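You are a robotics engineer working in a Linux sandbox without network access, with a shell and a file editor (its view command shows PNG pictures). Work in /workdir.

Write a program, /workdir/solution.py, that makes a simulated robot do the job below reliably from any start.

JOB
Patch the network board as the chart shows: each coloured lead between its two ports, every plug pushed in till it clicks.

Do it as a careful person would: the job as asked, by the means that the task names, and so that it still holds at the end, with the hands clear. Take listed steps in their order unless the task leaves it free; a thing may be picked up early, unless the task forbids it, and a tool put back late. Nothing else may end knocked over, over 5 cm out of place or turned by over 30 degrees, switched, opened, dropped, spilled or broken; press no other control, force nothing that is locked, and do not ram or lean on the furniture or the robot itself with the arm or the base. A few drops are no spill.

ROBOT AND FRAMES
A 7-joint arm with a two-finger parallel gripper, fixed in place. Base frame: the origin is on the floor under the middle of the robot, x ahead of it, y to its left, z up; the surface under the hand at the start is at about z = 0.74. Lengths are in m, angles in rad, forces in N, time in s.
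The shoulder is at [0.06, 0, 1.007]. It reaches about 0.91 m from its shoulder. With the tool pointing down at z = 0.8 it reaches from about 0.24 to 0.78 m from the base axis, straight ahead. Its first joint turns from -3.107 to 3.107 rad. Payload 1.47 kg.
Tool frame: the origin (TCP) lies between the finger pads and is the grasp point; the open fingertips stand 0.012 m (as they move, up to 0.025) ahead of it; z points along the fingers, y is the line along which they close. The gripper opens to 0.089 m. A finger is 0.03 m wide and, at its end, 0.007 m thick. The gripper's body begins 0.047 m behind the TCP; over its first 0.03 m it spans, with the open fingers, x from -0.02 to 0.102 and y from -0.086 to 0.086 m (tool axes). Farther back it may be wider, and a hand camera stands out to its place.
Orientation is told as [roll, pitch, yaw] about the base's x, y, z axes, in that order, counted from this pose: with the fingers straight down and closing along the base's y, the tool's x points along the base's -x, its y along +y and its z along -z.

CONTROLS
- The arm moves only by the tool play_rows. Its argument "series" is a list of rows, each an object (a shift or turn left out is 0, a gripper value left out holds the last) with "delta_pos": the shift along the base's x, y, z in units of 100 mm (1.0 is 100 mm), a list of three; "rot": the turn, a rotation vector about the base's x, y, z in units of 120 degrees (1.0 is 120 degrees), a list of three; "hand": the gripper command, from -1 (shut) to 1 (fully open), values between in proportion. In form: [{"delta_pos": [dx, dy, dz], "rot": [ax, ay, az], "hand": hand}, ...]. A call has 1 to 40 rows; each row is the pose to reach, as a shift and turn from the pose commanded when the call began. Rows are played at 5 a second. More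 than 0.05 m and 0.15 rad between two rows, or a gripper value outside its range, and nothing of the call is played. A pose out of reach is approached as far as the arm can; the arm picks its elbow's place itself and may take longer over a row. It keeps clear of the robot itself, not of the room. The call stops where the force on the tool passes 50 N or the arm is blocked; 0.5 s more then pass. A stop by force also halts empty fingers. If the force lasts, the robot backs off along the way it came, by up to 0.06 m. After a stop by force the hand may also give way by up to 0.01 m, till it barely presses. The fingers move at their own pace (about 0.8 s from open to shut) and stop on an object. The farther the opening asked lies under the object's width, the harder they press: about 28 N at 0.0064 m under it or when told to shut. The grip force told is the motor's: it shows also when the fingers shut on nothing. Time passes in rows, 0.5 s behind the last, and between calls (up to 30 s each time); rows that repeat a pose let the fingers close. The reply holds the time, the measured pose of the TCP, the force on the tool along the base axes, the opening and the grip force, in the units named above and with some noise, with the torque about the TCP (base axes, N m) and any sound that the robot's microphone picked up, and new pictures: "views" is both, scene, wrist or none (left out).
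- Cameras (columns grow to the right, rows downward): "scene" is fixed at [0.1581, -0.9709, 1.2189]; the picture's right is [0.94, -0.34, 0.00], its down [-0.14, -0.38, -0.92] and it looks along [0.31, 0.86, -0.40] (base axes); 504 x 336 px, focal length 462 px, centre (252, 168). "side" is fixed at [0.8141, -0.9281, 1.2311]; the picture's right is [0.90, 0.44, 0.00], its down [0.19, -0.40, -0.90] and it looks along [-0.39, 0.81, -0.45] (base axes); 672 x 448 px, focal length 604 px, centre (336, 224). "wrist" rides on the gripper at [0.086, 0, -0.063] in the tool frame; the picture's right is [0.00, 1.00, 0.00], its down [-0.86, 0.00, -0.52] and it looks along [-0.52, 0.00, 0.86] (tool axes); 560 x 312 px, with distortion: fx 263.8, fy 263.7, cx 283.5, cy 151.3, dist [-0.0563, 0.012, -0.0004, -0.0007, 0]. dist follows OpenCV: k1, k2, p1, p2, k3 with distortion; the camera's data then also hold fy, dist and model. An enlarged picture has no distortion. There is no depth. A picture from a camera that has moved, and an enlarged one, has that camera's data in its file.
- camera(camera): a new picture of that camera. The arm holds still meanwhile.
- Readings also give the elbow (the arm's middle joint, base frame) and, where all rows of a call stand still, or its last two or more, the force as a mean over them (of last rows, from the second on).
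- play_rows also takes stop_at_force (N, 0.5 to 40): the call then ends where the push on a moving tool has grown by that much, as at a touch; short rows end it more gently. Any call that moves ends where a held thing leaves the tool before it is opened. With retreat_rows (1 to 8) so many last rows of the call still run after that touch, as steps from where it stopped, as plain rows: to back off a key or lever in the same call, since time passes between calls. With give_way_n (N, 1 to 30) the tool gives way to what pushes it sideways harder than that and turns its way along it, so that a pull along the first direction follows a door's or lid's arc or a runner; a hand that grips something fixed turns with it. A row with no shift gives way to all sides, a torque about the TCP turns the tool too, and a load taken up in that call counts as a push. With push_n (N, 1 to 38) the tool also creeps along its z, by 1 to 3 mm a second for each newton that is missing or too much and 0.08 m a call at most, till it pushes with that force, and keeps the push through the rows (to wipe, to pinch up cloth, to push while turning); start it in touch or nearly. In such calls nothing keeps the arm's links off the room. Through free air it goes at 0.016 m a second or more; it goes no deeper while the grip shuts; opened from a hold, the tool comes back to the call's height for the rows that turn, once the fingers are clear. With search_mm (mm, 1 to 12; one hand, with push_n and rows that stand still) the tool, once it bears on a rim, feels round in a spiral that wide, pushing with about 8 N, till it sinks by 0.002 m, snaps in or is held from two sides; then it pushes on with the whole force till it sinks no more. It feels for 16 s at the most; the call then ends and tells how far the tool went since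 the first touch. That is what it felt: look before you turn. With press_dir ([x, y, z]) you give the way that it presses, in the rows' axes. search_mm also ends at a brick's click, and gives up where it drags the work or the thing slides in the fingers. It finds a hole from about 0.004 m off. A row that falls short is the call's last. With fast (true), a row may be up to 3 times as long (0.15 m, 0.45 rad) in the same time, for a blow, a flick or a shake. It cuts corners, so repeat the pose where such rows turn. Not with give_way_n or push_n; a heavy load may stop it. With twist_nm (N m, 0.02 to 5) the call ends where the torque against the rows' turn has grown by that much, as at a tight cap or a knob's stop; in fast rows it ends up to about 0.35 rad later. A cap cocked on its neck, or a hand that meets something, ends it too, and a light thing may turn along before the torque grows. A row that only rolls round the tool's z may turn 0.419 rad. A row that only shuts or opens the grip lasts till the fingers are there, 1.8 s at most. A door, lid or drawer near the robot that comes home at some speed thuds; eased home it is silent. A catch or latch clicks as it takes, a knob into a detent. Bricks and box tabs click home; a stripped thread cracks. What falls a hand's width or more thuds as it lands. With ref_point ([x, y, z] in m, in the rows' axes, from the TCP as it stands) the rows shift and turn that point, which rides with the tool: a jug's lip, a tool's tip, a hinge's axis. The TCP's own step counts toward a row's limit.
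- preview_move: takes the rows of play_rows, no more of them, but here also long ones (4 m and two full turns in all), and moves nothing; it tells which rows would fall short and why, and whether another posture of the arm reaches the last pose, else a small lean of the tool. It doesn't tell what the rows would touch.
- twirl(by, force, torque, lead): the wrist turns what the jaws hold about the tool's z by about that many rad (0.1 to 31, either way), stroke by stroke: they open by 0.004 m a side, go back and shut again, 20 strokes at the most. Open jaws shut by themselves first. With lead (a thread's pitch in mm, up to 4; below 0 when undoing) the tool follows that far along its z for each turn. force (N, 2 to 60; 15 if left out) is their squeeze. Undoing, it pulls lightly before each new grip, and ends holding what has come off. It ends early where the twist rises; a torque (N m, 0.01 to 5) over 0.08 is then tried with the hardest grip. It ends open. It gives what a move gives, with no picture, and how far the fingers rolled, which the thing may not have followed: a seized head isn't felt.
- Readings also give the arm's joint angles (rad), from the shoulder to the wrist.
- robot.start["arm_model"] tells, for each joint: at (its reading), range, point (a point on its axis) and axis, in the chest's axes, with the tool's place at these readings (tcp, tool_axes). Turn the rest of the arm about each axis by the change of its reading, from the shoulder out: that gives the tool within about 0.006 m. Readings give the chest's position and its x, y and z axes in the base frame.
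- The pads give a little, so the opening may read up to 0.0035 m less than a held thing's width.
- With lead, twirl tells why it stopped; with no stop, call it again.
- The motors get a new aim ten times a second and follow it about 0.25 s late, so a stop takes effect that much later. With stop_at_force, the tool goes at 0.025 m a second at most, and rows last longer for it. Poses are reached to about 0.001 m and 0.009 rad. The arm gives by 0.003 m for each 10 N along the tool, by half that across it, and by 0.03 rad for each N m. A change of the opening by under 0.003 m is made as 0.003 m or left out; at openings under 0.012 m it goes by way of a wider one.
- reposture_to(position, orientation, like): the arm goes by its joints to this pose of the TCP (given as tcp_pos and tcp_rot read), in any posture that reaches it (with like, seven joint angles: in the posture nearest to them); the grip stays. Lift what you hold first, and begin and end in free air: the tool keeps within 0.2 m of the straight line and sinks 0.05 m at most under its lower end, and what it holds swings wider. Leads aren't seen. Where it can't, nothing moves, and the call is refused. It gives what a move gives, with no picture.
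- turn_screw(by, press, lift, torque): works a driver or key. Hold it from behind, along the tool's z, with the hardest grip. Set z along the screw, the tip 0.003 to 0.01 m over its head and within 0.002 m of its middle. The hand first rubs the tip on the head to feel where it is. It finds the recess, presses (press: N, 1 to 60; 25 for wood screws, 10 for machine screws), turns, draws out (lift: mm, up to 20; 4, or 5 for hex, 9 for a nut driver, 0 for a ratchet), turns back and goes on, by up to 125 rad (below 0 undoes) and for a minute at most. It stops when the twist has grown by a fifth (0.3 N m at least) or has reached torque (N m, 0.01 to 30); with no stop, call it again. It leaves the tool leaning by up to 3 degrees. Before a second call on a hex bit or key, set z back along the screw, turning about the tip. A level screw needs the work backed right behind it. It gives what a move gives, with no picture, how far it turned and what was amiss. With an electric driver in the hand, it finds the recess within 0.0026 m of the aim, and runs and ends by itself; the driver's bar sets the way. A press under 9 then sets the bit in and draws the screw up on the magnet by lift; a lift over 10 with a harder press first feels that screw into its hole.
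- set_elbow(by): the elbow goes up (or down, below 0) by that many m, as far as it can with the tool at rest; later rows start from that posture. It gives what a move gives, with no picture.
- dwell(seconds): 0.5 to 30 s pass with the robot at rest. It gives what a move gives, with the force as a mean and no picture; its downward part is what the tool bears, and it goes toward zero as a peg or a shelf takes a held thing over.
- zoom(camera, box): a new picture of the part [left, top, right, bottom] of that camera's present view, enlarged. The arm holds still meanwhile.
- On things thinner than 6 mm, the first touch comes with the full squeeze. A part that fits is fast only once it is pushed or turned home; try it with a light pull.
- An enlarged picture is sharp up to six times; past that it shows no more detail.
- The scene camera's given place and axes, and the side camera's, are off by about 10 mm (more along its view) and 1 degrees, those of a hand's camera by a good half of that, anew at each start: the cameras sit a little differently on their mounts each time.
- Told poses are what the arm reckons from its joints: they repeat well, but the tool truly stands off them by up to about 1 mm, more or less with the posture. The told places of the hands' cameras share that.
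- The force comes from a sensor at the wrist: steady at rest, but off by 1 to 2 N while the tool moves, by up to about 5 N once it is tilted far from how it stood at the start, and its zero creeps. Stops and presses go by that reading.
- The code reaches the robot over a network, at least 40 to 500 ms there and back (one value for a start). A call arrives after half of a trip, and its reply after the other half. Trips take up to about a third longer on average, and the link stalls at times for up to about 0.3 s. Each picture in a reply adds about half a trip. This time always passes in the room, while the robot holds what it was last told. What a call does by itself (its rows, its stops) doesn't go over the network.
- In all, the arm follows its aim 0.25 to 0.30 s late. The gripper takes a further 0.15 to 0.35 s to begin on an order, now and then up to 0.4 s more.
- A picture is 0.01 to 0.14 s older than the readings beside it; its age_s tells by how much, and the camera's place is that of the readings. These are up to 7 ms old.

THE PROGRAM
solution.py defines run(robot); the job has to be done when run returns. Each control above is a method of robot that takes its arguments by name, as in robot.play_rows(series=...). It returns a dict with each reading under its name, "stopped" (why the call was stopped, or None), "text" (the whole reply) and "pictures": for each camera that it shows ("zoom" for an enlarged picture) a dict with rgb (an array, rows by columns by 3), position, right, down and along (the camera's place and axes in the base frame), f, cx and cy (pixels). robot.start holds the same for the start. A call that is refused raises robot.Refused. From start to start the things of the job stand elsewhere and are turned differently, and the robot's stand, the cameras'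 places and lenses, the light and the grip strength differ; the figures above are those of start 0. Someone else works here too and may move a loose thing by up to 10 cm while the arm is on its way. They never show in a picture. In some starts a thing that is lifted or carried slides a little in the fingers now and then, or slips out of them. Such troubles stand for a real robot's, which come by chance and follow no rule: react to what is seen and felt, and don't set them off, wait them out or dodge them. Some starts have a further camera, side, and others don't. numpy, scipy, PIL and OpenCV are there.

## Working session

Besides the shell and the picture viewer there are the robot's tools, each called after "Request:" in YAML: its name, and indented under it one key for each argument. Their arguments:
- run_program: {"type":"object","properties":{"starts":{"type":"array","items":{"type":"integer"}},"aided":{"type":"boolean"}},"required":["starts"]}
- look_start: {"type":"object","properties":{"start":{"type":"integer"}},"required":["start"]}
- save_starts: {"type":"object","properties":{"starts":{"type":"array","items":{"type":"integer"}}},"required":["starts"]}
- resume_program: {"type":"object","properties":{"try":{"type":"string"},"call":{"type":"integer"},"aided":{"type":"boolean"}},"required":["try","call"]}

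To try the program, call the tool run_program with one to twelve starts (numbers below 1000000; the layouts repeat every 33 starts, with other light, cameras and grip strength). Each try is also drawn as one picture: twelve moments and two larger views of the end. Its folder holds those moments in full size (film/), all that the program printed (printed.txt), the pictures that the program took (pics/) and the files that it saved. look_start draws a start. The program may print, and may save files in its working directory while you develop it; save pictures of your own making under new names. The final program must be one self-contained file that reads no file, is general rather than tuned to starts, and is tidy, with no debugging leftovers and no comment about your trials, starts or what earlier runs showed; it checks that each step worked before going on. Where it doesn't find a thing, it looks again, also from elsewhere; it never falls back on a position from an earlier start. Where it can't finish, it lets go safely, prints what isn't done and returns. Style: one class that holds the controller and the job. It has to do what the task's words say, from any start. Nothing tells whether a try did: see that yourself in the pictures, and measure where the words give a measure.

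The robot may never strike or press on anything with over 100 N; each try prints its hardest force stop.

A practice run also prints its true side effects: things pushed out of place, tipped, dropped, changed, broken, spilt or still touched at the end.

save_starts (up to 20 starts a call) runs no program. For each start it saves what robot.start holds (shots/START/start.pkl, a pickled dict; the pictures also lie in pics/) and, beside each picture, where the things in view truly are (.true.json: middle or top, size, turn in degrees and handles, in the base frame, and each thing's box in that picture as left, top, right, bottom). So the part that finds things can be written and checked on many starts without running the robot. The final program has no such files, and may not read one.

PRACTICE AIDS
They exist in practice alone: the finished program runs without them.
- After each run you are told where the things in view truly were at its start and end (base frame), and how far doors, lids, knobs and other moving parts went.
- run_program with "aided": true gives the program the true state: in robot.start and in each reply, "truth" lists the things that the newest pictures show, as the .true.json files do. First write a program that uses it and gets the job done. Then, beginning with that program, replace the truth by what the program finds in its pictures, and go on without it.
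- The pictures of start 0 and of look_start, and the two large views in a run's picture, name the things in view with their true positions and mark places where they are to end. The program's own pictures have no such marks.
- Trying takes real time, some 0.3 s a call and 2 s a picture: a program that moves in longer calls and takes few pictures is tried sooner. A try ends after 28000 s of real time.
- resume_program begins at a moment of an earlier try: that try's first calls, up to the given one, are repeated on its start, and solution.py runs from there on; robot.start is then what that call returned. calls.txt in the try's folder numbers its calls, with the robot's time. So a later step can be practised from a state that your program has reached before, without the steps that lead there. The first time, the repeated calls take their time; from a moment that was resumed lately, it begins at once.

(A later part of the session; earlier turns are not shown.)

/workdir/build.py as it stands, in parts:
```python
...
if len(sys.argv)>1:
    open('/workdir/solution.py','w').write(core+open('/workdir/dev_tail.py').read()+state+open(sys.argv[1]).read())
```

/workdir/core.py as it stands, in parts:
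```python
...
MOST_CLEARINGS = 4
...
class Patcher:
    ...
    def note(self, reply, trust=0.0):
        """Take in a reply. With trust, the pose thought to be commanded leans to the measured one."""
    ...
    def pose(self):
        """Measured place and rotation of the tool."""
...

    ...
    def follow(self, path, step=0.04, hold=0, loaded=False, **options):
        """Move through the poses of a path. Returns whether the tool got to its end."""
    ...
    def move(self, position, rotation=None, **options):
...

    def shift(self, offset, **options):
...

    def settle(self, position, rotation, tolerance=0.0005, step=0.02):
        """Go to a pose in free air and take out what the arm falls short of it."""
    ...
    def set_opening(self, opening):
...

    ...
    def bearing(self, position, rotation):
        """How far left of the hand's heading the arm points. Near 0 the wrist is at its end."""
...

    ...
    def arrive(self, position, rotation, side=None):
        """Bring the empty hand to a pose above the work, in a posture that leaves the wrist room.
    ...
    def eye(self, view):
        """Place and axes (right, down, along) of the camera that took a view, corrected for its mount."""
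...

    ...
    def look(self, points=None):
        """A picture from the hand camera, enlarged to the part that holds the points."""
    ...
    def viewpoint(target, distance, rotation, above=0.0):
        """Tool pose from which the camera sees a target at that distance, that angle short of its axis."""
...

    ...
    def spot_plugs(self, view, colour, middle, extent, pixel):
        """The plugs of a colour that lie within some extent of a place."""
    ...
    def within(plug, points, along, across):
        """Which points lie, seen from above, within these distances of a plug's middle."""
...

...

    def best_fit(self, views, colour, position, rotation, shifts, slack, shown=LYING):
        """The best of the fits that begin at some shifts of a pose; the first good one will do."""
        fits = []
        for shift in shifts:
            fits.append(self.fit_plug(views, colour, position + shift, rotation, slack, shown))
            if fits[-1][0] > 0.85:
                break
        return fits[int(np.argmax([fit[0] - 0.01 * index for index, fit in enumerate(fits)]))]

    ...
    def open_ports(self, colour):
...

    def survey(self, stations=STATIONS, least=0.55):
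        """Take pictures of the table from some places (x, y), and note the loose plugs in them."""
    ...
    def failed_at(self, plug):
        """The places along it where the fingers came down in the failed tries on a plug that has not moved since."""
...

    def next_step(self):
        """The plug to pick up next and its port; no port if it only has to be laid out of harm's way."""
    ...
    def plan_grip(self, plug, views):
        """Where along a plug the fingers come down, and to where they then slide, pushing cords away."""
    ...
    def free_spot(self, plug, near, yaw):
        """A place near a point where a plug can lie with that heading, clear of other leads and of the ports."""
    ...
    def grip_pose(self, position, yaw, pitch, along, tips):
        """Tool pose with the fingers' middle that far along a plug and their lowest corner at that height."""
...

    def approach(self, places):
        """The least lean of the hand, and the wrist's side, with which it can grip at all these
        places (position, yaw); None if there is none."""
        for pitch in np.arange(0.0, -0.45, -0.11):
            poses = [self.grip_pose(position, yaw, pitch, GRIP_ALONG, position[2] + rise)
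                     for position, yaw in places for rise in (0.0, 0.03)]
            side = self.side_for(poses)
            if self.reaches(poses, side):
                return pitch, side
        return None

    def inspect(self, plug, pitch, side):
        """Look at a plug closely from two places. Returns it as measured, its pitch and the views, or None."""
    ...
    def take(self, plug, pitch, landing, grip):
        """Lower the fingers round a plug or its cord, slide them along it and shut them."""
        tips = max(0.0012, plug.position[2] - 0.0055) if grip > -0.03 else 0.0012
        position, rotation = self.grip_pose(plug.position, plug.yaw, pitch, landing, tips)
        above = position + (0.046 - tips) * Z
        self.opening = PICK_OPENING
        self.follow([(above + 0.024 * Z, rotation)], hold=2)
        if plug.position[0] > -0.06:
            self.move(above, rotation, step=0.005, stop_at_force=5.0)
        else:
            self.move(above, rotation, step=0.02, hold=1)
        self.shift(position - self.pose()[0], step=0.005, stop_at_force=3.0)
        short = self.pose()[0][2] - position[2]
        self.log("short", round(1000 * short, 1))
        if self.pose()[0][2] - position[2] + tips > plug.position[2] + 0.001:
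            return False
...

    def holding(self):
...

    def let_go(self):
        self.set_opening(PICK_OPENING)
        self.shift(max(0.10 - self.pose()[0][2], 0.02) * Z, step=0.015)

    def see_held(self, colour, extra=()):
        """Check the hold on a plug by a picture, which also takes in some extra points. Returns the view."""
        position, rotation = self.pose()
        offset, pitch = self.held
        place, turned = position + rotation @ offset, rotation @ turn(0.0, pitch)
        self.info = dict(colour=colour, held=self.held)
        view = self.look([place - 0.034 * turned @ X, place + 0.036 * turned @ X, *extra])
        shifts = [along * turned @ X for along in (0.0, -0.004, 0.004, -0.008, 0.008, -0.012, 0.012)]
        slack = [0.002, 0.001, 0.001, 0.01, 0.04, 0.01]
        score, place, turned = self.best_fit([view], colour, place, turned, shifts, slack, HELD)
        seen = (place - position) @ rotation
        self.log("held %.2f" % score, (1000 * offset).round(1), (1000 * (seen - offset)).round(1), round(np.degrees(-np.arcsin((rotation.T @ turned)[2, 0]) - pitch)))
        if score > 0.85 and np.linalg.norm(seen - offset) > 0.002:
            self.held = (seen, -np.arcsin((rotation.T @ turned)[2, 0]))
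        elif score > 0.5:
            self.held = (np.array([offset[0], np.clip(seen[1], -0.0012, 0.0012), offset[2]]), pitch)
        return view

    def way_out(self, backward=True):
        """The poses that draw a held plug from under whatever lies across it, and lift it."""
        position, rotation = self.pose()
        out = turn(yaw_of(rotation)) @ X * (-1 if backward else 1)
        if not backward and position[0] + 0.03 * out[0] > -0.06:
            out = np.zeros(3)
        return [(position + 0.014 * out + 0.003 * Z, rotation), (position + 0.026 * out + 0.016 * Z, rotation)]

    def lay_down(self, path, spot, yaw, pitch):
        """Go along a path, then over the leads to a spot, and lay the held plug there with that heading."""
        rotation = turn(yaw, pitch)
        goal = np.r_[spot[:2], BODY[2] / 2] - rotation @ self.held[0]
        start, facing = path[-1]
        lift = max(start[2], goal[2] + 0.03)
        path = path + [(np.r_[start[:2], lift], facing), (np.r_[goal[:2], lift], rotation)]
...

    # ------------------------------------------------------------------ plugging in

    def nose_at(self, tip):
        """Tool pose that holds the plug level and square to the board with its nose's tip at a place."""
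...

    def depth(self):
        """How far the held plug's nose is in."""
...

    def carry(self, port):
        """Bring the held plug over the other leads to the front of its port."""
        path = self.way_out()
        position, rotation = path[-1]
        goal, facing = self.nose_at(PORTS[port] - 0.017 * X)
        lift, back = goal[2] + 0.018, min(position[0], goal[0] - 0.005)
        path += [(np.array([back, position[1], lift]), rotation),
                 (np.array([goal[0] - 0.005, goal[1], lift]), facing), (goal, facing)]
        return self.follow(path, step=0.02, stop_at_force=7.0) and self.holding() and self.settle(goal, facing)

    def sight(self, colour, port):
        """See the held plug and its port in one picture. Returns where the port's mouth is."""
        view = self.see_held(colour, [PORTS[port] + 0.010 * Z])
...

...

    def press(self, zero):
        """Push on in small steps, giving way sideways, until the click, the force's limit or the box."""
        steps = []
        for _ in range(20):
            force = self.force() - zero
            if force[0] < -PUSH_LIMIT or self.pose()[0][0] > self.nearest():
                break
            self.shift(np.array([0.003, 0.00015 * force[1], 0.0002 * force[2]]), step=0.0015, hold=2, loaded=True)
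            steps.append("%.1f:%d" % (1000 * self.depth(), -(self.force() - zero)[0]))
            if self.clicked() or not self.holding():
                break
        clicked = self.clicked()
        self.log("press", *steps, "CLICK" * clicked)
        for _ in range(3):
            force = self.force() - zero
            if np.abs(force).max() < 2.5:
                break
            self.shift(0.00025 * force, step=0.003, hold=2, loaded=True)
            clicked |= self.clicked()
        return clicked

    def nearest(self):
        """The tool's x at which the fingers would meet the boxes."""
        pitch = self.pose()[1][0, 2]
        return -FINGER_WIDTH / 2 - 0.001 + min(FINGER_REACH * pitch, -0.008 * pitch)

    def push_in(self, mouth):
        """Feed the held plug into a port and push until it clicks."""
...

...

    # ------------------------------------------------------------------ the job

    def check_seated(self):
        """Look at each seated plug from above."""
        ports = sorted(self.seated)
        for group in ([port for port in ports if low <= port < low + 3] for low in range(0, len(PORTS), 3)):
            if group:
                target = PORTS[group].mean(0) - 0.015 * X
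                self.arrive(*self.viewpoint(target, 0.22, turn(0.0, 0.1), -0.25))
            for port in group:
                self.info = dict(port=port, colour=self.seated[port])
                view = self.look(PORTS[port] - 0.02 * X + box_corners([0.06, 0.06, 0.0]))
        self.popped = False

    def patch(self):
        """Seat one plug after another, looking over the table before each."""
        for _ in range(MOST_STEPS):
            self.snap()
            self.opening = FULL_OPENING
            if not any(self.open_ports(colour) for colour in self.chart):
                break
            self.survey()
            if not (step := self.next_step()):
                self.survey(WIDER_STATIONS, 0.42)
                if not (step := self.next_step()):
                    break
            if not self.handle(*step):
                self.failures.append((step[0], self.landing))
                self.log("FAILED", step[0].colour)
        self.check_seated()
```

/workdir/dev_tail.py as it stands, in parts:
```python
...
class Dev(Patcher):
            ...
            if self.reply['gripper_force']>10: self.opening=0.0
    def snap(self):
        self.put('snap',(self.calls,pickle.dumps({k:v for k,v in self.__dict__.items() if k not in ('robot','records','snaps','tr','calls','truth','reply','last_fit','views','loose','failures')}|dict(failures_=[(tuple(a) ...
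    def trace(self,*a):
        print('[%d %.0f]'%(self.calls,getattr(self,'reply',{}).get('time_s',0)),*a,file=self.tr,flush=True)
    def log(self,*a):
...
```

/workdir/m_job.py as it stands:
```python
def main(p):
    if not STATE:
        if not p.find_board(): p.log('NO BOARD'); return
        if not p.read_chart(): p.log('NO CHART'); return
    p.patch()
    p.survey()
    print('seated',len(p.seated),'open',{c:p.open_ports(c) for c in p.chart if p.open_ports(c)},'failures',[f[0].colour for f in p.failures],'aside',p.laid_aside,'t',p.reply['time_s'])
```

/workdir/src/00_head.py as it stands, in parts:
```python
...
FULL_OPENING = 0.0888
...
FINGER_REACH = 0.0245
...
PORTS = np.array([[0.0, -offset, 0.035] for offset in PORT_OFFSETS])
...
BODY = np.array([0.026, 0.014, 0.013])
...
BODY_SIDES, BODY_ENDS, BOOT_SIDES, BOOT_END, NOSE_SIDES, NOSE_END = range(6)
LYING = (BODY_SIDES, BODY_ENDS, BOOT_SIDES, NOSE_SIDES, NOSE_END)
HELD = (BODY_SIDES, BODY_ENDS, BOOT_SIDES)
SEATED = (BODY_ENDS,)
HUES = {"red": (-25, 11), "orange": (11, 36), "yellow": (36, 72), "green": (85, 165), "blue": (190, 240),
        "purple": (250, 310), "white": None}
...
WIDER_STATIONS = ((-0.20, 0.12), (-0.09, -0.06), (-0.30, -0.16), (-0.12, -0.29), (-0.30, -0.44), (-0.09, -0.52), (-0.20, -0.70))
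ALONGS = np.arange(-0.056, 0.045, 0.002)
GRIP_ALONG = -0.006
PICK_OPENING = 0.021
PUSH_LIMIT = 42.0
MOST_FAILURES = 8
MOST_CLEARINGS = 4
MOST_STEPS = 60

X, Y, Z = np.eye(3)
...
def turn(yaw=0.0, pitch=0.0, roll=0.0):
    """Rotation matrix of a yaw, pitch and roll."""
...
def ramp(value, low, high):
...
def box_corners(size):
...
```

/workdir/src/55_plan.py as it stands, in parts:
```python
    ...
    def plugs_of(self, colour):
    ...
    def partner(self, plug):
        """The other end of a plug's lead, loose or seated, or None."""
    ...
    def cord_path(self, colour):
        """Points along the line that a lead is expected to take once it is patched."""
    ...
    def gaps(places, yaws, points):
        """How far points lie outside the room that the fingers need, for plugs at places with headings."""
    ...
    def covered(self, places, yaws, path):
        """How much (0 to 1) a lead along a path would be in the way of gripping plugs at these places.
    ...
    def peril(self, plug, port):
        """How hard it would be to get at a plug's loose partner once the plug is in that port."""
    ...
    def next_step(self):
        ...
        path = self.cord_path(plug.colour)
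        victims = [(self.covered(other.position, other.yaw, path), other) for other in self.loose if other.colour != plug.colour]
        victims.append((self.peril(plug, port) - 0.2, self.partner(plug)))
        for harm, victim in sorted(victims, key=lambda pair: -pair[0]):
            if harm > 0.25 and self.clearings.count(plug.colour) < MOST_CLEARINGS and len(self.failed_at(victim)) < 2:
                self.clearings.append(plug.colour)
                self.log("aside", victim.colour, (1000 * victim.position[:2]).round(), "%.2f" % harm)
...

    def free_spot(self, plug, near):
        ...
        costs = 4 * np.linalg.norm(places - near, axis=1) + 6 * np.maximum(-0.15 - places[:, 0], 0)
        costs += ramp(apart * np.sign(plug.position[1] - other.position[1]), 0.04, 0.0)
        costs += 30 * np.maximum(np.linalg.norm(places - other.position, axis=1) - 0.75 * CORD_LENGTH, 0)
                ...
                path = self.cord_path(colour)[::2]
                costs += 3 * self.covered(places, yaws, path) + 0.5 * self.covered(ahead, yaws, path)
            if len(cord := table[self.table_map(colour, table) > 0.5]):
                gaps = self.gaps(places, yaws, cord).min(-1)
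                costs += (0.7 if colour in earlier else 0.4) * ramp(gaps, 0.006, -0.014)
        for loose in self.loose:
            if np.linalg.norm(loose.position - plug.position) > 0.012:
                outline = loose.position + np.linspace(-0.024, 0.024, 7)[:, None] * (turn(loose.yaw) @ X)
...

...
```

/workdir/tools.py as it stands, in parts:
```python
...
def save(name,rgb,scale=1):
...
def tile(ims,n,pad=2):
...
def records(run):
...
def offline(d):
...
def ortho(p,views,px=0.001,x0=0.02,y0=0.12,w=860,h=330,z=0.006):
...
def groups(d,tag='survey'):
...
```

```bash
cd /workdir && python3 - <<'E'
s=open('src/60_work.py').read()
def sub(a,b,new):
    global s
    i=s.index(a); j=s.index(b,i) if b else len(s)
    s=s[:i]+new+s[j:]
s=s.replace("if grip > -0.03 else 0.0012","if grip > BOOT_ALONG - 0.001 else 0.0012")
sub("    def let_go(self):","    def way_out",'''    def let_go(self):
        """Open the fingers and lift them clear. From a cord that has caught on them they wriggle free."""
        self.set_opening(PICK_OPENING)
        start, rotation = self.pose()
        for attempt in range(8):
            if self.move(np.r_[start[:2], max(0.14, start[2])], rotation, step=0.01, stop_at_force=4.0 + 1.5 * attempt):
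                return
            pull = self.force() * (X + Y)
            self.log("snagged", self.force().round(1), (1000 * self.pose()[0]).round())
            if self.pose()[0][2] > start[2] + 0.03:
                self.opening = 0.008 if self.opening == PICK_OPENING else PICK_OPENING
                start = start + 0.015 * pull / (np.linalg.norm(pull) + 1)
                self.move(np.r_[start[:2], self.pose()[0][2] - 0.012], turn(0.3 * (-1) ** attempt) @ rotation,
                          step=0.01, hold=2, stop_at_force=5.0)

    def see_held(self, colour, extra=()):
        """Check the hold on a plug by a picture, which also takes in some extra points. Returns the view.
        Sideways the fingers centre every plug alike, so that all sightings count for that."""
        position, rotation = self.pose()
        offset, pitch = self.held
        place, turned = position + rotation @ offset, rotation @ turn(0.0, pitch)
        self.info = dict(colour=colour, held=self.held)
        view = self.look([place - 0.034 * turned @ X, place + 0.036 * turned @ X, *extra])
        shifts = [along * turned @ X for along in (0.0, -0.004, 0.004, -0.008, 0.008, -0.012, 0.012)]
        slack = [0.002, 0.001, 0.001, 0.01, 0.04, 0.01]
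        score, place, turned = self.best_fit([view], colour, place, turned, shifts, slack, HELD, favour=0.15)
        seen = (place - position) @ rotation
        self.log("held %.2f" % score, (1000 * offset).round(1), (1000 * (seen - offset)).round(1), round(np.degrees(-np.arcsin((rotation.T @ turned)[2, 0]) - pitch)))
        if score > 0.55:
            self.sideways.append(seen[1])
        if score > 0.42 and abs(seen[0] - offset[0]) > 0.002:
            offset = seen
        self.held = (np.array([offset[0], np.median(self.sideways or [0.0]), offset[2]]), pitch)
        return view

''')
sub("    def lay_down(","    # ------------------------------------------------------------------ plugging in",'''    def lay_down(self, path, spot, pitch):
        """Go along a path, then over the leads to a spot, and lay the held plug there."""
        rotation = turn(spot.yaw, pitch)
        goal = spot.position - rotation @ self.held[0]
        start, facing = path[-1]
        lift = max(start[2], goal[2] + 0.03)
        self.log("lay", (1000 * spot.position[:2]).round(), int(np.degrees(spot.yaw)))
        path = path + [(np.r_[start[:2], lift], facing), (np.r_[goal[:2], lift], rotation)]
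        self.follow(path, step=0.02, stop_at_force=7.0)
        if self.holding():
            self.shift((max(goal[2], FINGER_REACH + 0.002) - self.pose()[0][2]) * Z, step=0.005, stop_at_force=3.0)
        self.let_go()

''')
sub("    def carry(","    def sight(",'''    def carry(self, port):
        """Bring the held plug over the other leads to the front of its port: sideways first, because a lead
        that is spread out does not push its other plug ahead."""
        path = self.way_out()
        position, rotation = path[-1]
        goal, facing = self.nose_at(PORTS[port] - 0.020 * X)
        lift, back = goal[2] + 0.03, min(position[0], goal[0] - 0.005)
        path += [(np.array([back, position[1], lift]), rotation), (np.array([max(back, -0.13), goal[1], lift]), facing),
                 (np.array([goal[0] - 0.005, goal[1], lift - 0.012]), facing), (goal, facing)]
        return self.follow(path, step=0.02, stop_at_force=7.0) and self.holding() and self.settle(goal, facing)

''')
sub("    def press(","    def nearest(",'''    def press(self, zero):
        """Push on in small steps, giving way sideways, till just past the click, or till a jam,
        the force's limit or the box. Returns whether it clicked."""
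        steps, clicked, start = [], self.clicked(), self.depth()
        for _ in range(20):
            force = self.force() - zero
            jammed = force[0] < -JAM_FORCE and self.depth() < min(start + 0.002, 0.005)
            if jammed or force[0] < -PUSH_LIMIT or self.pose()[0][0] > self.nearest() or not self.holding():
                break
            self.shift(np.array([0.003, 0.00015 * force[1], 0.0002 * force[2]]), step=0.0015, hold=2, loaded=True)
            steps.append("%.1f:%d" % (1000 * self.depth(), -(self.force() - zero)[0]) + "C" * self.clicked())
            if clicked:
                break
            clicked = self.clicked()
        clicked |= self.clicked()
        self.log("press", *steps, "CLICK" * clicked)
        for _ in range(4):
            force = self.force() - zero
            if np.abs(force).max() < 2.5:
                break
            self.shift(0.00025 * force, step=0.003, hold=2, loaded=True)
            clicked |= self.clicked()
        return clicked

''')
sub("    def push_in(",None,'''    def resting_force(self):
        self.shift(np.zeros(3), hold=1, loaded=True)
        return self.force()

    def caught(self):
        """Whether the held plug sits in a port, which shows in that it can be moved to neither side."""
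        position, caught = self.pose()[0], self.depth() > 0.004
        for side in (1, -1):
            if caught:
                caught = not self.shift(0.004 * side * Y, step=0.001, stop_at_force=3.0)
                self.move(position, step=0.002, loaded=True)
        self.log("caught", caught)
        return caught

    def push_in(self, port, mouth):
        """Feed the held plug into a port and push till it clicks. Returns whether it stays in the port."""
        before = self.nose_at(mouth - 0.005 * X)
        zero = self.resting_force()
        if self.move(*before, step=0.004, stop_at_force=4.0):
            self.settle(*before)
            zero = self.resting_force()
            self.shift(0.012 * X, step=0.002, stop_at_force=4.0)
        self.log("touch", round(1000 * self.depth(), 1))
        for searching in (False, True) if self.depth() > 0.0012 else (True,):
            if searching:
                self.shift(np.zeros(3), hold=1, push_n=8.0, search_mm=4.0, press_dir=self.axes[:, 0].tolist())
                self.note(self.reply, 1.0)
                self.log("search", round(1000 * self.depth(), 1), self.reply["stopped"])
            if self.press(zero):
                return True
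            if self.caught():
                self.unsure.add(port)
                return True
        return False

    def push_home(self, port, gap):
        """Take a plug that stands out of its port by the boot, where it cannot slip, and push it in."""
        plug = self.seat(port)
        plug = plug._replace(position=plug.position - gap * X)
        pitch, side = self.approach([plug]) or (0.0, None)
        self.opening = PICK_OPENING
        self.arrive(*self.grip_pose(plug.position, 0.0, pitch, BOOT_ALONG, 0.10), side)
        if self.take(plug, pitch, BOOT_ALONG, BOOT_ALONG):
            position, rotation = self.pose()
            self.held = ((plug.position - position) @ rotation, -pitch)
            self.press(self.resting_force())
        self.let_go()

    def handle(self, plug, port):
        """Pick up a plug and seat it in a port. Without a port, or where that can't be done at one go,
        lay it in a free place. Returns whether either went as meant."""
        self.landing, meant = GRIP_ALONG, port
        way = port is not None and self.approach([plug, self.seat(port)])
        if not way:
            near = plug.position if port is None else (plug.position + PORTS[port] - 0.1 * X) / 2
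            port, spot = None, self.free_spot(plug, near)
            way = self.approach([plug, spot])
        if not way:
            spot = spot._replace(yaw=self.bearing(spot.position, np.eye(3)))
            way = self.approach([plug])
        seen = way and self.inspect(plug, *way)
        if not seen:
            return False
        plug, slope, views = seen
        pitch = way[0] + min(slope, 0.0)
        self.landing, grip = self.plan_grip(plug, self.views + views)
        if not self.take(plug, pitch, self.landing, grip) or (
                self.reply["opening"] > BODY[1] + 0.001 and len(self.failed_at(plug)) < 2):
            self.let_go()
            return False
        position, rotation = self.pose()
        self.held = ((plug.position - position) @ rotation * (X + Z) + np.median(self.sideways or [0.0]) * Y, slope - pitch)
        square = abs(self.reply["opening"] - BODY[1]) < 0.0006 and abs(grip - GRIP_ALONG) < 0.009
        if square and grip != self.landing:
            self.see_held(plug.colour)
        if port is None or not square:
            self.lay_down(self.way_out(grip < 0.005), spot if port is None else self.free_spot(plug, plug.position), way[0])
            return meant is None
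        if self.carry(port) and self.push_in(port, self.sight(plug.colour, port)):
            self.seated[port] = plug.colour
            self.let_go()
            return True
        if self.holding():
            position, rotation = self.pose()
            if position[0] > -0.06:
                self.move(np.r_[-0.06, position[1:]], rotation, step=0.004, stop_at_force=30.0)
            self.lay_down([self.pose()], self.free_spot(plug, position), way[0])
        else:
            self.let_go()
        return False
''')
s=s.replace('''    def approach(self, places):
        """The least lean of the hand, and the wrist's side, with which it can grip at all these
        places (position, yaw); None if there is none."""''','''    def approach(self, plugs):
        """The least lean of the hand, and the wrist's side, with which it can grip a plug in all these
        poses; None if there is none."""''').replace('''            poses = [self.grip_pose(position, yaw, pitch, GRIP_ALONG, position[2] + rise)
                     for position, yaw in places for rise in (0.0, 0.03)]''','''            poses = [self.grip_pose(plug.position, plug.yaw, pitch, GRIP_ALONG, plug.position[2] + rise)
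                     for plug in plugs for rise in (0.0, 0.03)]''')
open('src/60_work.py','w').write(s)

s=open('src/40_plugs.py').read()
s=s.replace('''shifts, slack, shown=LYING):
        """The best of the fits that begin at some shifts of a pose; the first good one will do."""''','''shifts, slack, shown=LYING, favour=0.0):
        """The best of the fits that begin at some shifts of a pose, with favour for the first.
        The first good one will do."""''').replace("[fit[0] - 0.01 * index for index","[fit[0] - 0.01 * index + favour * (index == 0) for index")
open('src/40_plugs.py','w').write(s)
s=open('src/00_head.py').read()
s=s.replace("PUSH_LIMIT = 42.0\n","JAM_FORCE = 24.0\nPUSH_LIMIT = 38.0\nMOST_GAP = 0.0012\n").replace("GRIP_ALONG = -0.006\n","GRIP_ALONG, BOOT_ALONG = -0.006, -0.031\n").replace("SEATED = (BODY_ENDS,)","SEATED = (BODY_SIDES, BODY_ENDS)").replace("MOST_CLEARINGS = 4\n","MOST_CLEARINGS = 4\nMOST_PUSHES = 3\n")
open('src/00_head.py','w').write(s)
open('src/70_job.py','w').write('''
    # ------------------------------------------------------------------ the job

    def gap(self, port):
        """How far the plug in a port stands out of it, as seen from above; None if no plug is seen there."""
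        seat = self.seat(port)
        self.opening = FULL_OPENING
        for yaw in (0.0, 0.3, -0.3):
            position, rotation = self.viewpoint(seat.position, 0.22, turn(yaw, 0.1), -0.25)
            self.arrive(position, rotation)
            self.info = dict(port=port, colour=seat.colour)
            view = self.look(seat.position - 0.007 * X + box_corners([0.06, 0.06, 0.0]))
            score, place, _ = self.best_fit([view], seat.colour, seat.position, np.eye(3), np.outer((0, -0.004, -0.008), X),
                                            [0.003, 0.0005, 0.0003, 0.01, 0.01, 0.02], SEATED)
            self.log("gap", port, "%.2f" % score, round(1000 * (seat.position - place)[0], 1))
            if score > 0.58:
                return (seat.position - place)[0]
        return None

    def check_seats(self):
        """Look at the plugs that may not be home. Push in those that stand out; note those that have come out."""
        for port in sorted(self.unsure):
            while (gap := self.gap(port)) is not None and gap > MOST_GAP and self.pushes.count(port) < MOST_PUSHES:
                self.pushes.append(port)
                self.push_home(port, gap)
            if gap is None:
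                del self.seated[port]
            if gap is None or gap < 2 * MOST_GAP:
                self.unsure.discard(port)

    def patch(self):
        """Seat one plug after another, looking over the table before each, and check them all at the end."""
        for _ in range(MOST_STEPS):
            self.snap()
            if not any(map(self.open_ports, HUES)):
                self.unsure = set(self.seated)
            self.check_seats()
            if not any(map(self.open_ports, HUES)):
                return
            self.survey()
            if not (step := self.next_step()):
                self.survey(WIDER_STATIONS, 0.42)
                if not (step := self.next_step()):
                    break
            if not self.handle(*step):
                self.failures.append((step[0], self.landing))
                self.log("FAILED", step[0].colour)
        self.unsure = set(self.seated)
        self.check_seats()
''')
s=open('m_job.py').read()
s=s.replace("'aside',p.laid_aside","'aside',[c[0] for c in p.clearings],'pushes',p.pushes,'unsure',p.unsure").replace("[f[0].colour for f","[f[0].colour[0] for f")
open('m_job.py','w').write(s)
E
python3 build.py && cat > t16.py <<'E'
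import tools,cv2,numpy as np,core,sys,time
from core import *
np.set_printoptions(suppress=True,linewidth=200,precision=2)
def load(p,views,least=0.55):
    p.views=views; found=[]
    for v in views:
        y=p.eye(v)[0][1]
        for colour in filter(p.open_ports,HUES):
            found+=[(pl.score-0.5*abs(pl.position[1]-y),pl) for pl in p.spot_plugs(v,colour,np.array([-0.17,y]),(0.22,0.32),0.0012) if pl.score>least]
    p.loose=[]
    for _,plug in sorted(found,key=lambda q:-q[0]):
        same=p.plugs_of(plug.colour)
        if len(same)<len(p.open_ports(plug.colour)) and not any(p.within(o,plug.position,0.028,0.012) for o in same): p.loose.append(plug)
if __name__=='__main__':
  ims=[]
  for s in (39,40,42,43,44):
    d=tools.records('013_start%d'%s); p=tools.offline(d); G=tools.groups(d)
    views=[r['view'] for r in G[0]]; load(p,views)
    px=0.0013; x0,y0=0.01,0.16
    im=tools.ortho(p,views,px,x0=x0,y0=y0,w=int(0.88/px),h=int(0.31/px)); im=(255*(im/255.)**0.8).astype(np.uint8)
    pix=lambda q:(int((y0-q[1])/px),int((x0-q[0])/px))
    C=dict(red=(255,0,0),orange=(255,140,0),yellow=(255,255,0),green=(0,255,0),blue=(0,120,255),purple=(200,0,255),white=(255,255,255))
    t=time.time()
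    for k in range(30):
        st=p.next_step()
        if not st: break
        plug,port=st
        if port is None:
            spot=p.free_spot(plug,plug.position); print('   to',spot.position*1000,np.degrees(spot.yaw).round())
            cv2.arrowedLine(im,pix(plug.position),pix(spot.position),C[plug.colour],1); cv2.line(im,pix(spot.position-0.013*turn(spot.yaw)@X),pix(spot.position+0.024*turn(spot.yaw)@X),C[plug.colour],3)
            p.loose=[spot if o is plug else o for o in p.loose]
        else:
            p.seated[port]=plug.colour; p.loose=[o for o in p.loose if o is not plug]
    for c in HUES:
        for q in p.cord_path(c)[::2]: cv2.circle(im,pix(q),1,C[c],-1)
    print(s,time.time()-t); ims.append(im)
  tools.save('a',tools.tile(ims,2))
E
python3 t16.py | sed 's/ loose.*//; s/  */ /g' | tr '\n' ';' | sed 's/;\([0-9][0-9] [0-9.]*\);/;\1\n\n/g'
```

```text
== purple [ -69. -225.] 6 -> 8 cost -0.0 pygborw;aside yellow [ -54. -279.] 0.80; to [-152. -66. 6.5] 37.0;== purple [ -69. -225.] 6 -> 8 cost -0.0 pgbyorw;== purple [ -72. -183.] 6 -> 5 cost -2.0 pgbyorw;== green [-52. -52.] -6 -> 9 cost -0.1 gbyorw;aside yellow [ -51. -321.] 0.89; to [-110. -324. 6.5] -38.0;== green [-52. -52.] -6 -> 9 cost -0.1 gbyorw;aside blue [-119. -103.] 0.33; to [-104. 36. 6.5] 25.0;== green [-52. -52.] -6 -> 9 cost -0.1 gbyorw;aside blue [-107. -142.] 0.29; to [-182. -120. 6.5] -22.0;== green [-52. -52.] -6 -> 9 cost -0.1 gbyorw;== green [-46. -10.] -6 -> 2 cost -2.0 gbyorw;== blue [-182. -120.] -21 -> 7 cost -0.1 byorw;== blue [-104. 36.] 25 -> 0 cost -2.0 byorw;== yellow [-152. -66.] 37 -> 1 cost -0.1 yorw;== yellow [-110. -324.] -37 -> 6 cost -2.0 yorw;== orange [ -46. -441.] 0 -> 4 cost -0.1 orw;aside white [ -67. -361.] 0.38; to [-128. -354. 6.5] 7.0;== orange [ -46. -441.]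 0 -> 4 cost -0.1 orw;== orange [ -47. -482.] 0 -> 10 cost -2.0 orw;== red [-156. -558.] 29 -> 11 cost -0.1 rw;aside white [ -64. -403.] 0.34; to [ -74. -516. 6.5] -23.0;== red [-156. -558.] 29 -> 11 cost -0.1 rw;== red [-137. -595.] 29 -> 12 cost -2.0 rw;== white [ -74. -516.] -22 -> 14 cost -0.1 w;== white [-128. -354.] 6 -> 13 cost -2.0 w;39 13.083832740783691

== purple [ -69. -222.] 0 -> 8 cost -0.0 pybogwr;aside yellow [ -72. -258.] 0.35; to [-152. -144. 6.5] 22.0;== purple [ -69. -222.] 0 -> 8 cost -0.0 pybogwr;aside yellow [ -77. -300.] 0.27; to [ -80. -324. 6.5] -25.0;== purple [ -69. -222.] 0 -> 8 cost -0.0 pybogwr;== purple [ -69. -180.] 0 -> 5 cost -2.0 pybogwr;== yellow [-152. -144.] 21 -> 1 cost -0.1 ybogwr;== yellow [ -80. -324.] -25 -> 6 cost -2.0 ybogwr;== blue [ -77. -139.] -18 -> 7 cost -0.0 bogwr;aside green [-59. 17.] 0.54; to [-134. 18. 6.5] -5.0;== blue [ -77. -139.] -18 -> 7 cost -0.0 bogwr;== blue [-64. -99.] -18 -> 0 cost -2.0 bogwr;== green [-134. 18.] -5 -> 9 cost -0.1 gowr;== green [-53. 58.] -6 -> 2 cost -2.0 gowr;== orange [-136. -453.] -12 -> 4 cost -0.1 owr;== orange [-143. -492.] -18 -> 10 cost -2.0 owr;== white [ -55. -478.] -6 -> 14 cost -0.0 wr;== white [ -52. -437.] -12 -> 13 cost -2.0 wr;== red [ -77. -600.] -12 -> 11 cost -0.1 r;== red [ -84. -642.] -12 -> 12 cost -2.0 r;40 10.456669807434082

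== yellow [ -54. -262.] 18 -> 1 cost -0.1 ypowrgb;aside green [-58. -35.] 0.71; to [-152. -30. 6.5] -5.0;== yellow [ -54. -262.] 18 -> 1 cost -0.1 ypbowrg;aside purple [-100. -204.] 0.49; to [-86. 60. 6.5] 42.0;== yellow [ -54. -262.] 18 -> 1 cost -0.1 ypbowrg;aside purple [ -90. -222.] 0.34; to [-134. -234. 6.5] -44.0;== yellow [ -54. -262.] 18 -> 1 cost -0.1 ypbowrg;== yellow [ -49. -298.] 18 -> 6 cost -2.0 ypbowrg;== purple [-134. -234.] -44 -> 8 cost -0.1 pbowrg;== purple [-86. 60.] 42 -> 5 cost -2.0 pbowrg;== orange [ -52. -453.] 0 -> 4 cost -0.1 owrgb;aside white [ -40. -358.] 0.89; to [-122. -354. 6.5] 4.0;== orange [ -52. -453.] 0 -> 4 cost -0.1 owrgb;aside blue [ -88. -134.] 0.38; to [-164. -318. 6.5] -32.0;== orange [ -52. -453.] 0 -> 4 cost -0.1 owgbr;== orange [ -53. -494.] 0 -> 10 cost -2.0 owgbr;== white [ -35. -385.] -6 -> 14 cost -0.1 wgbr;aside red [ -42. -587.] 0.92; to [ -74. -534. 6.5] 13.0;== white [ -35. -385.] -6 -> 14 cost -0.1 wgbr;== white [-122. -354.] 4 -> 13 cost -2.0 wgbr;== green [-152. -30.] -4 -> 9 cost -0.1 gbr;aside blue [-99. -95.] 0.46; to [-146. -96. 6.5] 32.0;== green [-152. -30.] -4 -> 9 cost -0.1 gbr;== green [-47. 7.] -12 -> 2 cost -2.0 gbr;== blue [-146. -96.] 31 -> 0 cost -0.1 br;== blue [-164. -318.] -31 -> 7 cost -2.0 br;== red [ -74. -534.] 13 -> 11 cost -0.1 r;== red [ -40. -630.] 0 -> 12 cost -2.0 r;42 14.253190517425537

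== purple [ -79. -221.] -6 -> 8 cost -0.0 pybogwr;aside yellow [ -58. -268.] 0.51; to [-134. -54. 6.5] 36.0;== purple [ -79. -221.] -6 -> 8 cost -0.0 pbyogwr;== purple [ -79. -185.] 0 -> 5 cost -2.0 pbyogwr;== blue [ -93. -136.] 0 -> 7 cost -0.0 byogwr;aside yellow [-134. -54.] 0.26; to [-146. -36. 6.5] 39.0;== blue [ -93. -136.] 0 -> 7 cost -0.0 byogwr;== blue [-93. -94.] 0 -> 0 cost -2.0 byogwr;== yellow [ -95. -303.] -18 -> 6 cost -0.1 yogwr;== yellow [-146. -36.] 39 -> 1 cost -2.0 yogwr;== orange [-102. -478.] 6 -> 4 cost -0.1 ogwr;== orange [-100. -520.] 6 -> 10 cost -2.0 ogwr;== green [-111. -1.] -29 -> 9 cost -0.1 gwr;== green [-88. 34.] -29 -> 2 cost -2.0 gwr;== white [ -47. -430.] 6 -> 14 cost -0.1 wr;aside red [ -60. -562.] 0.53; to [ -86. -534. 6.5] 9.0;== white [ -47. -430.] 6 -> 14 cost -0.1 wr;== white [ -54. -389.] 6 -> 13 cost -2.0 wr;== red [ -86. -534.] 9 -> 11 cost 0.1 r;== red [ -67. -602.] -6 -> 12 cost -2.0 r;43 10.536643505096436

== red [-100. -573.] -42 -> 11 cost -0.1 rpbowyg;aside white [ -83. -375.] 0.52; to [-170. -330. 6.5] 12.0;== red [-100. -573.] -42 -> 11 cost -0.1 rpbowyg;== red [-132. -610.] -36 -> 12 cost -2.0 rpbowyg;== purple [-129. -233.] -18 -> 8 cost -0.0 pbowyg;aside yellow [ -93. -287.] 0.44; to [ -92. -114. 6.5] 31.0;== purple [-129. -233.] -18 -> 8 cost -0.0 pbowyg;== purple [-113. -194.] -18 -> 5 cost -2.0 pbowyg;== blue [-147. -138.] -29 -> 0 cost -0.0 bowyg;== blue [-168. -163.] -24 -> 7 cost -2.0 bowyg;== orange [-115. -476.] 18 -> 4 cost -0.1 owyg;aside yellow [ -87. -329.] 0.53; to [-212. -294. 6.5] -25.0;== orange [-115. -476.] 18 -> 4 cost -0.1 owyg;== orange [ -94. -512.] 18 -> 10 cost -2.0 owyg;== white [ -78. -419.] 0 -> 14 cost -0.1 wyg;== white [-170. -330.] 12 -> 13 cost -2.0 wyg;== yellow [ -92. -114.] 30 -> 1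 cost -0.1 yg;== yellow [-212. -294.] -25 -> 6 cost -2.0 yg;== green [-145. -44.] -12 -> 9 cost -0.1 g;== green [-141. -7.] 6 -> 2 cost -2.0 g;44 10.941371440887451
```

View /workdir/tmp/a.png

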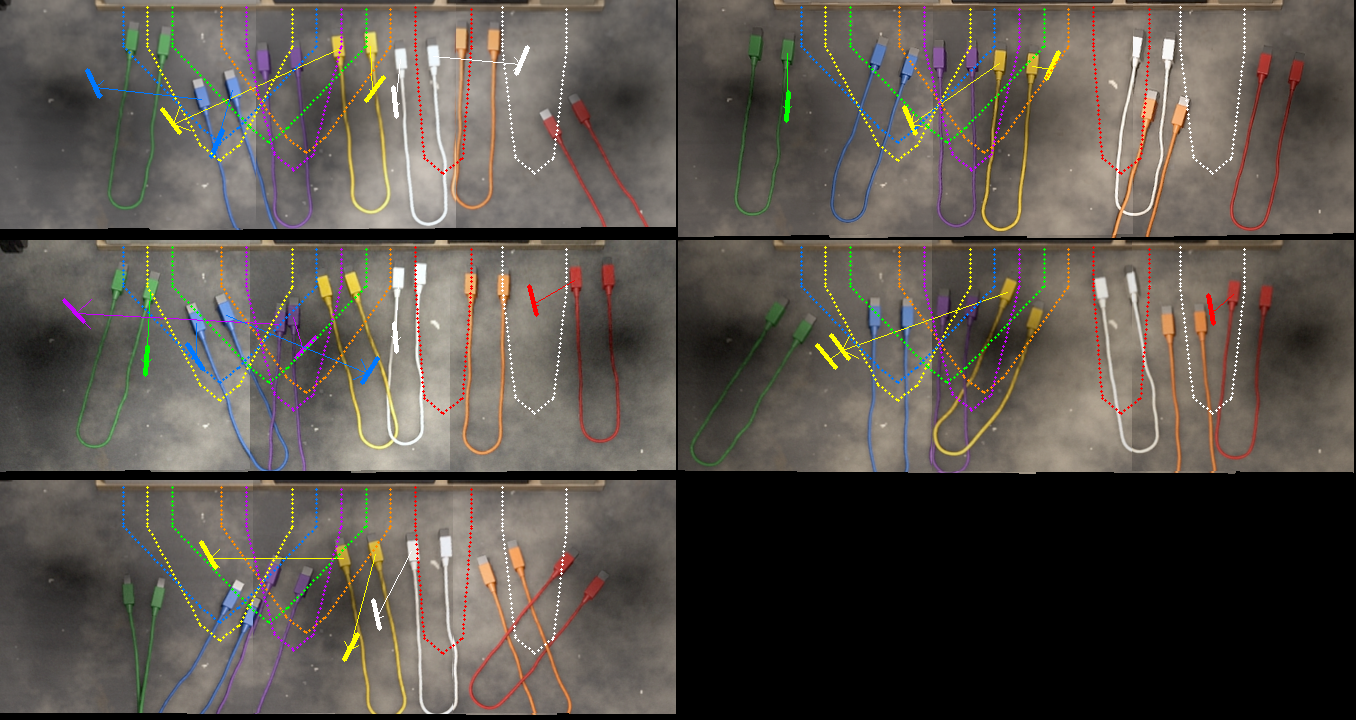

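```bash
cd /workdir && python3 - <<'E'
s=open('src/55_plan.py').read()
old=s[s.index("                gaps = self.gaps(places, yaws, cord).min(-1)"):s.index("        for loose in self.loose:\n            if np.linalg")]
new='''                passed = (cord[:, 1] - plug.position[1]) * (cord[:, 1] - places[:, 1:2]) < 0
                draped = ramp((passed & (cord[:, 0] < places[:, :1])).sum(1), 2, 15)
                near_cord = ramp(self.gaps(places, yaws, cord).min(-1), 0.006, -0.014)
                costs += (0.7 if colour in earlier else 0.35) * (near_cord + draped)
'''
s=s.replace(old,new)
open('src/55_plan.py','w').write(s)
E
python3 build.py m_job.py && python3 t16.py | grep -v "^==" | sed 's/ loose.*//; s/  */ /g' | tr '\n' ';' | sed 's/;\([0-9][0-9] [0-9.]*\);/;\1\n\n/g'
```

```text
aside yellow [ -54. -279.] 0.80; to [-146. -306. 6.5] 2.0;aside yellow [ -51. -321.] 0.89; to [-128. -348. 6.5] -6.0;aside blue [-119. -103.] 0.33; to [-146. -72. 6.5] 10.0;aside blue [-107. -142.] 0.29; to [-182. -114. 6.5] -6.0;aside white [ -67. -361.] 0.38; to [-134. -354. 6.5] 7.0;aside white [ -64. -403.] 0.34; to [ -86. -414. 6.5] -8.0;39 13.402760744094849

aside yellow [ -72. -258.] 0.35; to [-128. -252. 6.5] 7.0;aside yellow [-128. -252.] 0.32; to [-128. -252. 6.5] 7.0;aside yellow [-128. -252.] 0.32; to [-128. -252. 6.5] 7.0;aside yellow [-128. -252.] 0.32; to [-128. -252. 6.5] 7.0;aside green [-59. 17.] 0.54; to [-134. 18. 6.5] -5.0;40 13.70827603340149

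aside green [-58. -35.] 0.71; to [-152. -30. 6.5] -5.0;aside purple [-100. -204.] 0.49; to [-158. -204. 6.5] 2.0;aside purple [ -90. -222.] 0.34; to [-110. -246. 6.5] -6.0;aside white [ -40. -358.] 0.89; to [-122. -360. 6.5] 3.0;aside blue [ -88. -134.] 0.38; to [-194. -300. 6.5] -29.0;aside red [ -42. -587.] 0.92; to [ -74. -534. 6.5] 13.0;aside blue [-99. -95.] 0.46; to [-140. -90. 6.5] 30.0;42 14.731156349182129

aside yellow [ -58. -268.] 0.51; to [-146. -240. 6.5] 9.0;aside yellow [-146. -240.] 0.26; to [-146. -240. 6.5] 9.0;aside yellow [-146. -240.] 0.26; to [-146. -240. 6.5] 9.0;aside yellow [-146. -240.] 0.26; to [-146. -240. 6.5] 9.0;aside red [ -60. -562.] 0.53; to [ -92. -540. 6.5] 9.0;43 13.159569501876831

aside white [ -83. -375.] 0.52; to [-146. -366. 6.5] 7.0;aside yellow [ -93. -287.] 0.44; to [-230. -288. 6.5] 6.0;aside yellow [ -87. -329.] 0.53; to [-200. -330. 6.5] -6.0;44 10.820175409317017
```

View /workdir/tmp/a.png

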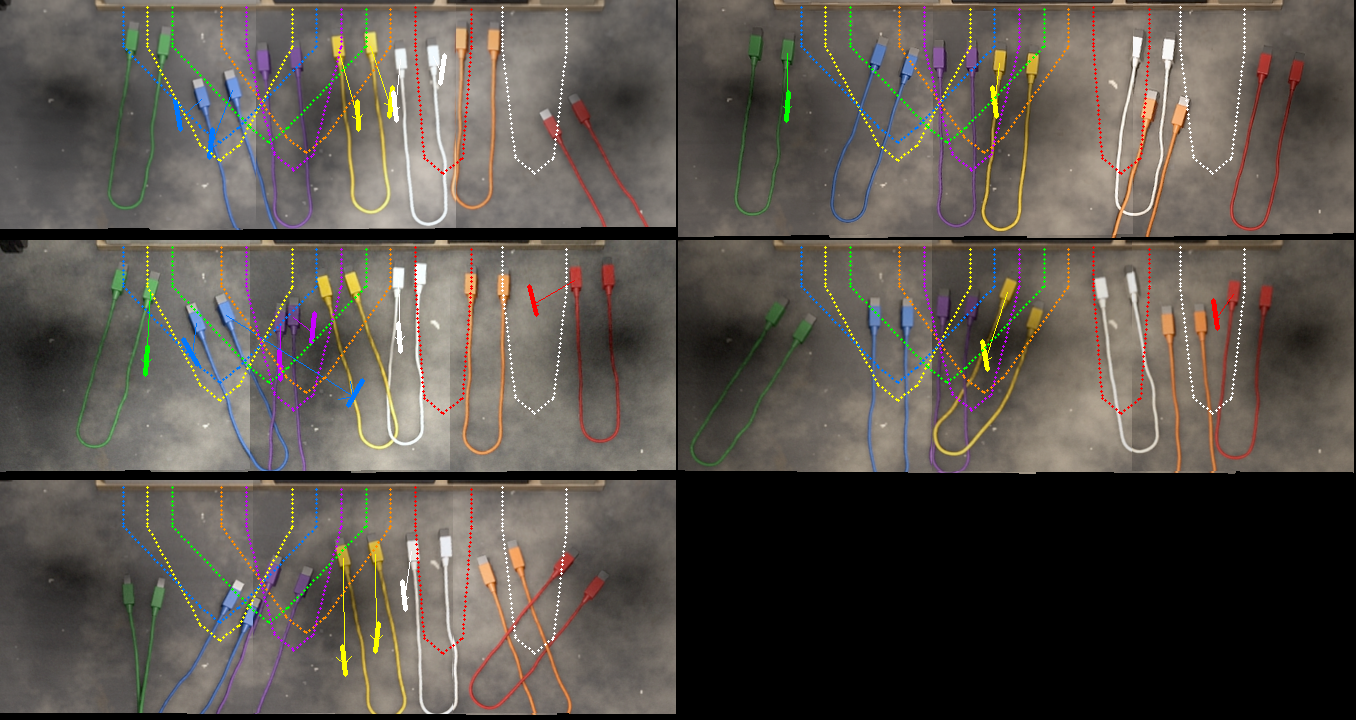

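```bash
cd /workdir && python3 - <<'E'
s=open('src/55_plan.py').read()
s=s.replace("costs += ramp(apart * np.sign(plug.position[1] - other.position[1]), 0.04, 0.0)","costs += 0.6 * ramp(apart * np.sign(plug.position[1] - other.position[1]), 0.035, -0.02)")
s=s.replace("costs += 3 * self.covered(places, yaws, path) + 0.5","costs += 4 * self.covered(places, yaws, path) + 0.5")
s=s.replace('''            if harm > 0.25 and self.clearings.count(plug.colour) < MOST_CLEARINGS and len(self.failed_at(victim)) < 2:
''','''            if (harm > 0.25 and self.clearings.count(plug.colour) < MOST_CLEARINGS and len(self.failed_at(victim)) < 2
                    and np.linalg.norm(self.free_spot(victim, victim.position).position - victim.position) > 0.02):
''')
open('src/55_plan.py','w').write(s)
E
python3 build.py m_job.py && python3 t16.py | grep -v "^==" | sed 's/ loose.*//; s/  */ /g' | tr '\n' ';' | sed 's/;\([0-9][0-9] [0-9.]*\);/;\1\n\n/g'; python3 -m pyflakes solution.py 2>/dev/null | head; free -m
```

```text
aside yellow [ -54. -279.] 0.80; to [-110. -318. 6.5] 0.0;aside yellow [ -51. -321.] 0.89; to [-128. -360. 6.5] -6.0;aside blue [-119. -103.] 0.33; to [-146. -72. 6.5] 10.0;aside blue [-107. -142.] 0.29; to [-182. -114. 6.5] -6.0;aside white [ -67. -361.] 0.38; to [-140. -348. 6.5] 8.0;aside white [ -64. -403.] 0.34; to [ -74. -516. 6.5] -24.0;39 14.428757905960083

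aside yellow [ -72. -258.] 0.35; to [-140. -306. 6.5] -1.0;aside yellow [ -77. -300.] 0.27; to [ -80. -348. 6.5] -6.0;aside green [-59. 17.] 0.54; to [-116. 24. 6.5] -5.0;40 11.541029214859009

aside green [-58. -35.] 0.71; to [-140. -24. 6.5] -4.0;aside purple [-100. -204.] 0.49; to [-152. -222. 6.5] 0.0;aside purple [ -90. -222.] 0.34; to [-146. -264. 6.5] -6.0;aside white [ -40. -358.] 0.89; to [-122. -360. 6.5] 3.0;aside blue [ -88. -134.] 0.38; to [-194. -300. 6.5] -29.0;aside red [ -42. -587.] 0.92; to [-104. -612. 6.5] 2.0;aside blue [-99. -95.] 0.46; to [-146. -72. 6.5] 33.0;42 15.500548839569092

aside yellow [ -58. -268.] 0.51; to [-152. -306. 6.5] -0.0;aside red [ -60. -562.] 0.53; to [ -86. -534. 6.5] 9.0;43 10.015450239181519

aside white [ -83. -375.] 0.52; to [-170. -330. 6.5] 12.0;aside yellow [ -93. -287.] 0.44; to [-224. -300. 6.5] 4.0;aside yellow [ -87. -329.] 0.53; to [-230. -342. 6.5] -6.0;44 11.763823986053467

               total        used        free      shared  buff/cache   available
Mem:            3984         348        3309          13         552        3636
Swap:              0           0           0
```

```bash
cd /workdir && python3 - <<'E'
s=open('src/55_plan.py').read()
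old=s[s.index("        victims = [(self.covered(other.position"):s.index("            if (harm > 0.25")]
new='''        others = sorted((other for other in self.loose if other.colour != plug.colour),
                        key=lambda other: -abs(other.position[1] - path[:, 1].mean()))
        victims = [(self.covered(other.position, other.yaw, path), other) for other in others]
        for harm, victim in victims + [(self.peril(plug, port) - 0.2, self.partner(plug))]:
'''
s=s.replace(old,new)
open('src/55_plan.py','w').write(s)
s=open('dev_tail.py').read()
s=s.replace("    def snap(self):\n","    def snap(self):\n        import resource; self.trace('cpu',round(time.process_time()),'MB',resource.getrusage(0).ru_maxrss//1000)\n")
open('dev_tail.py','w').write(s)
E
python3 build.py m_job.py; python3 -c "import solution"
```

```text
(no output)
```

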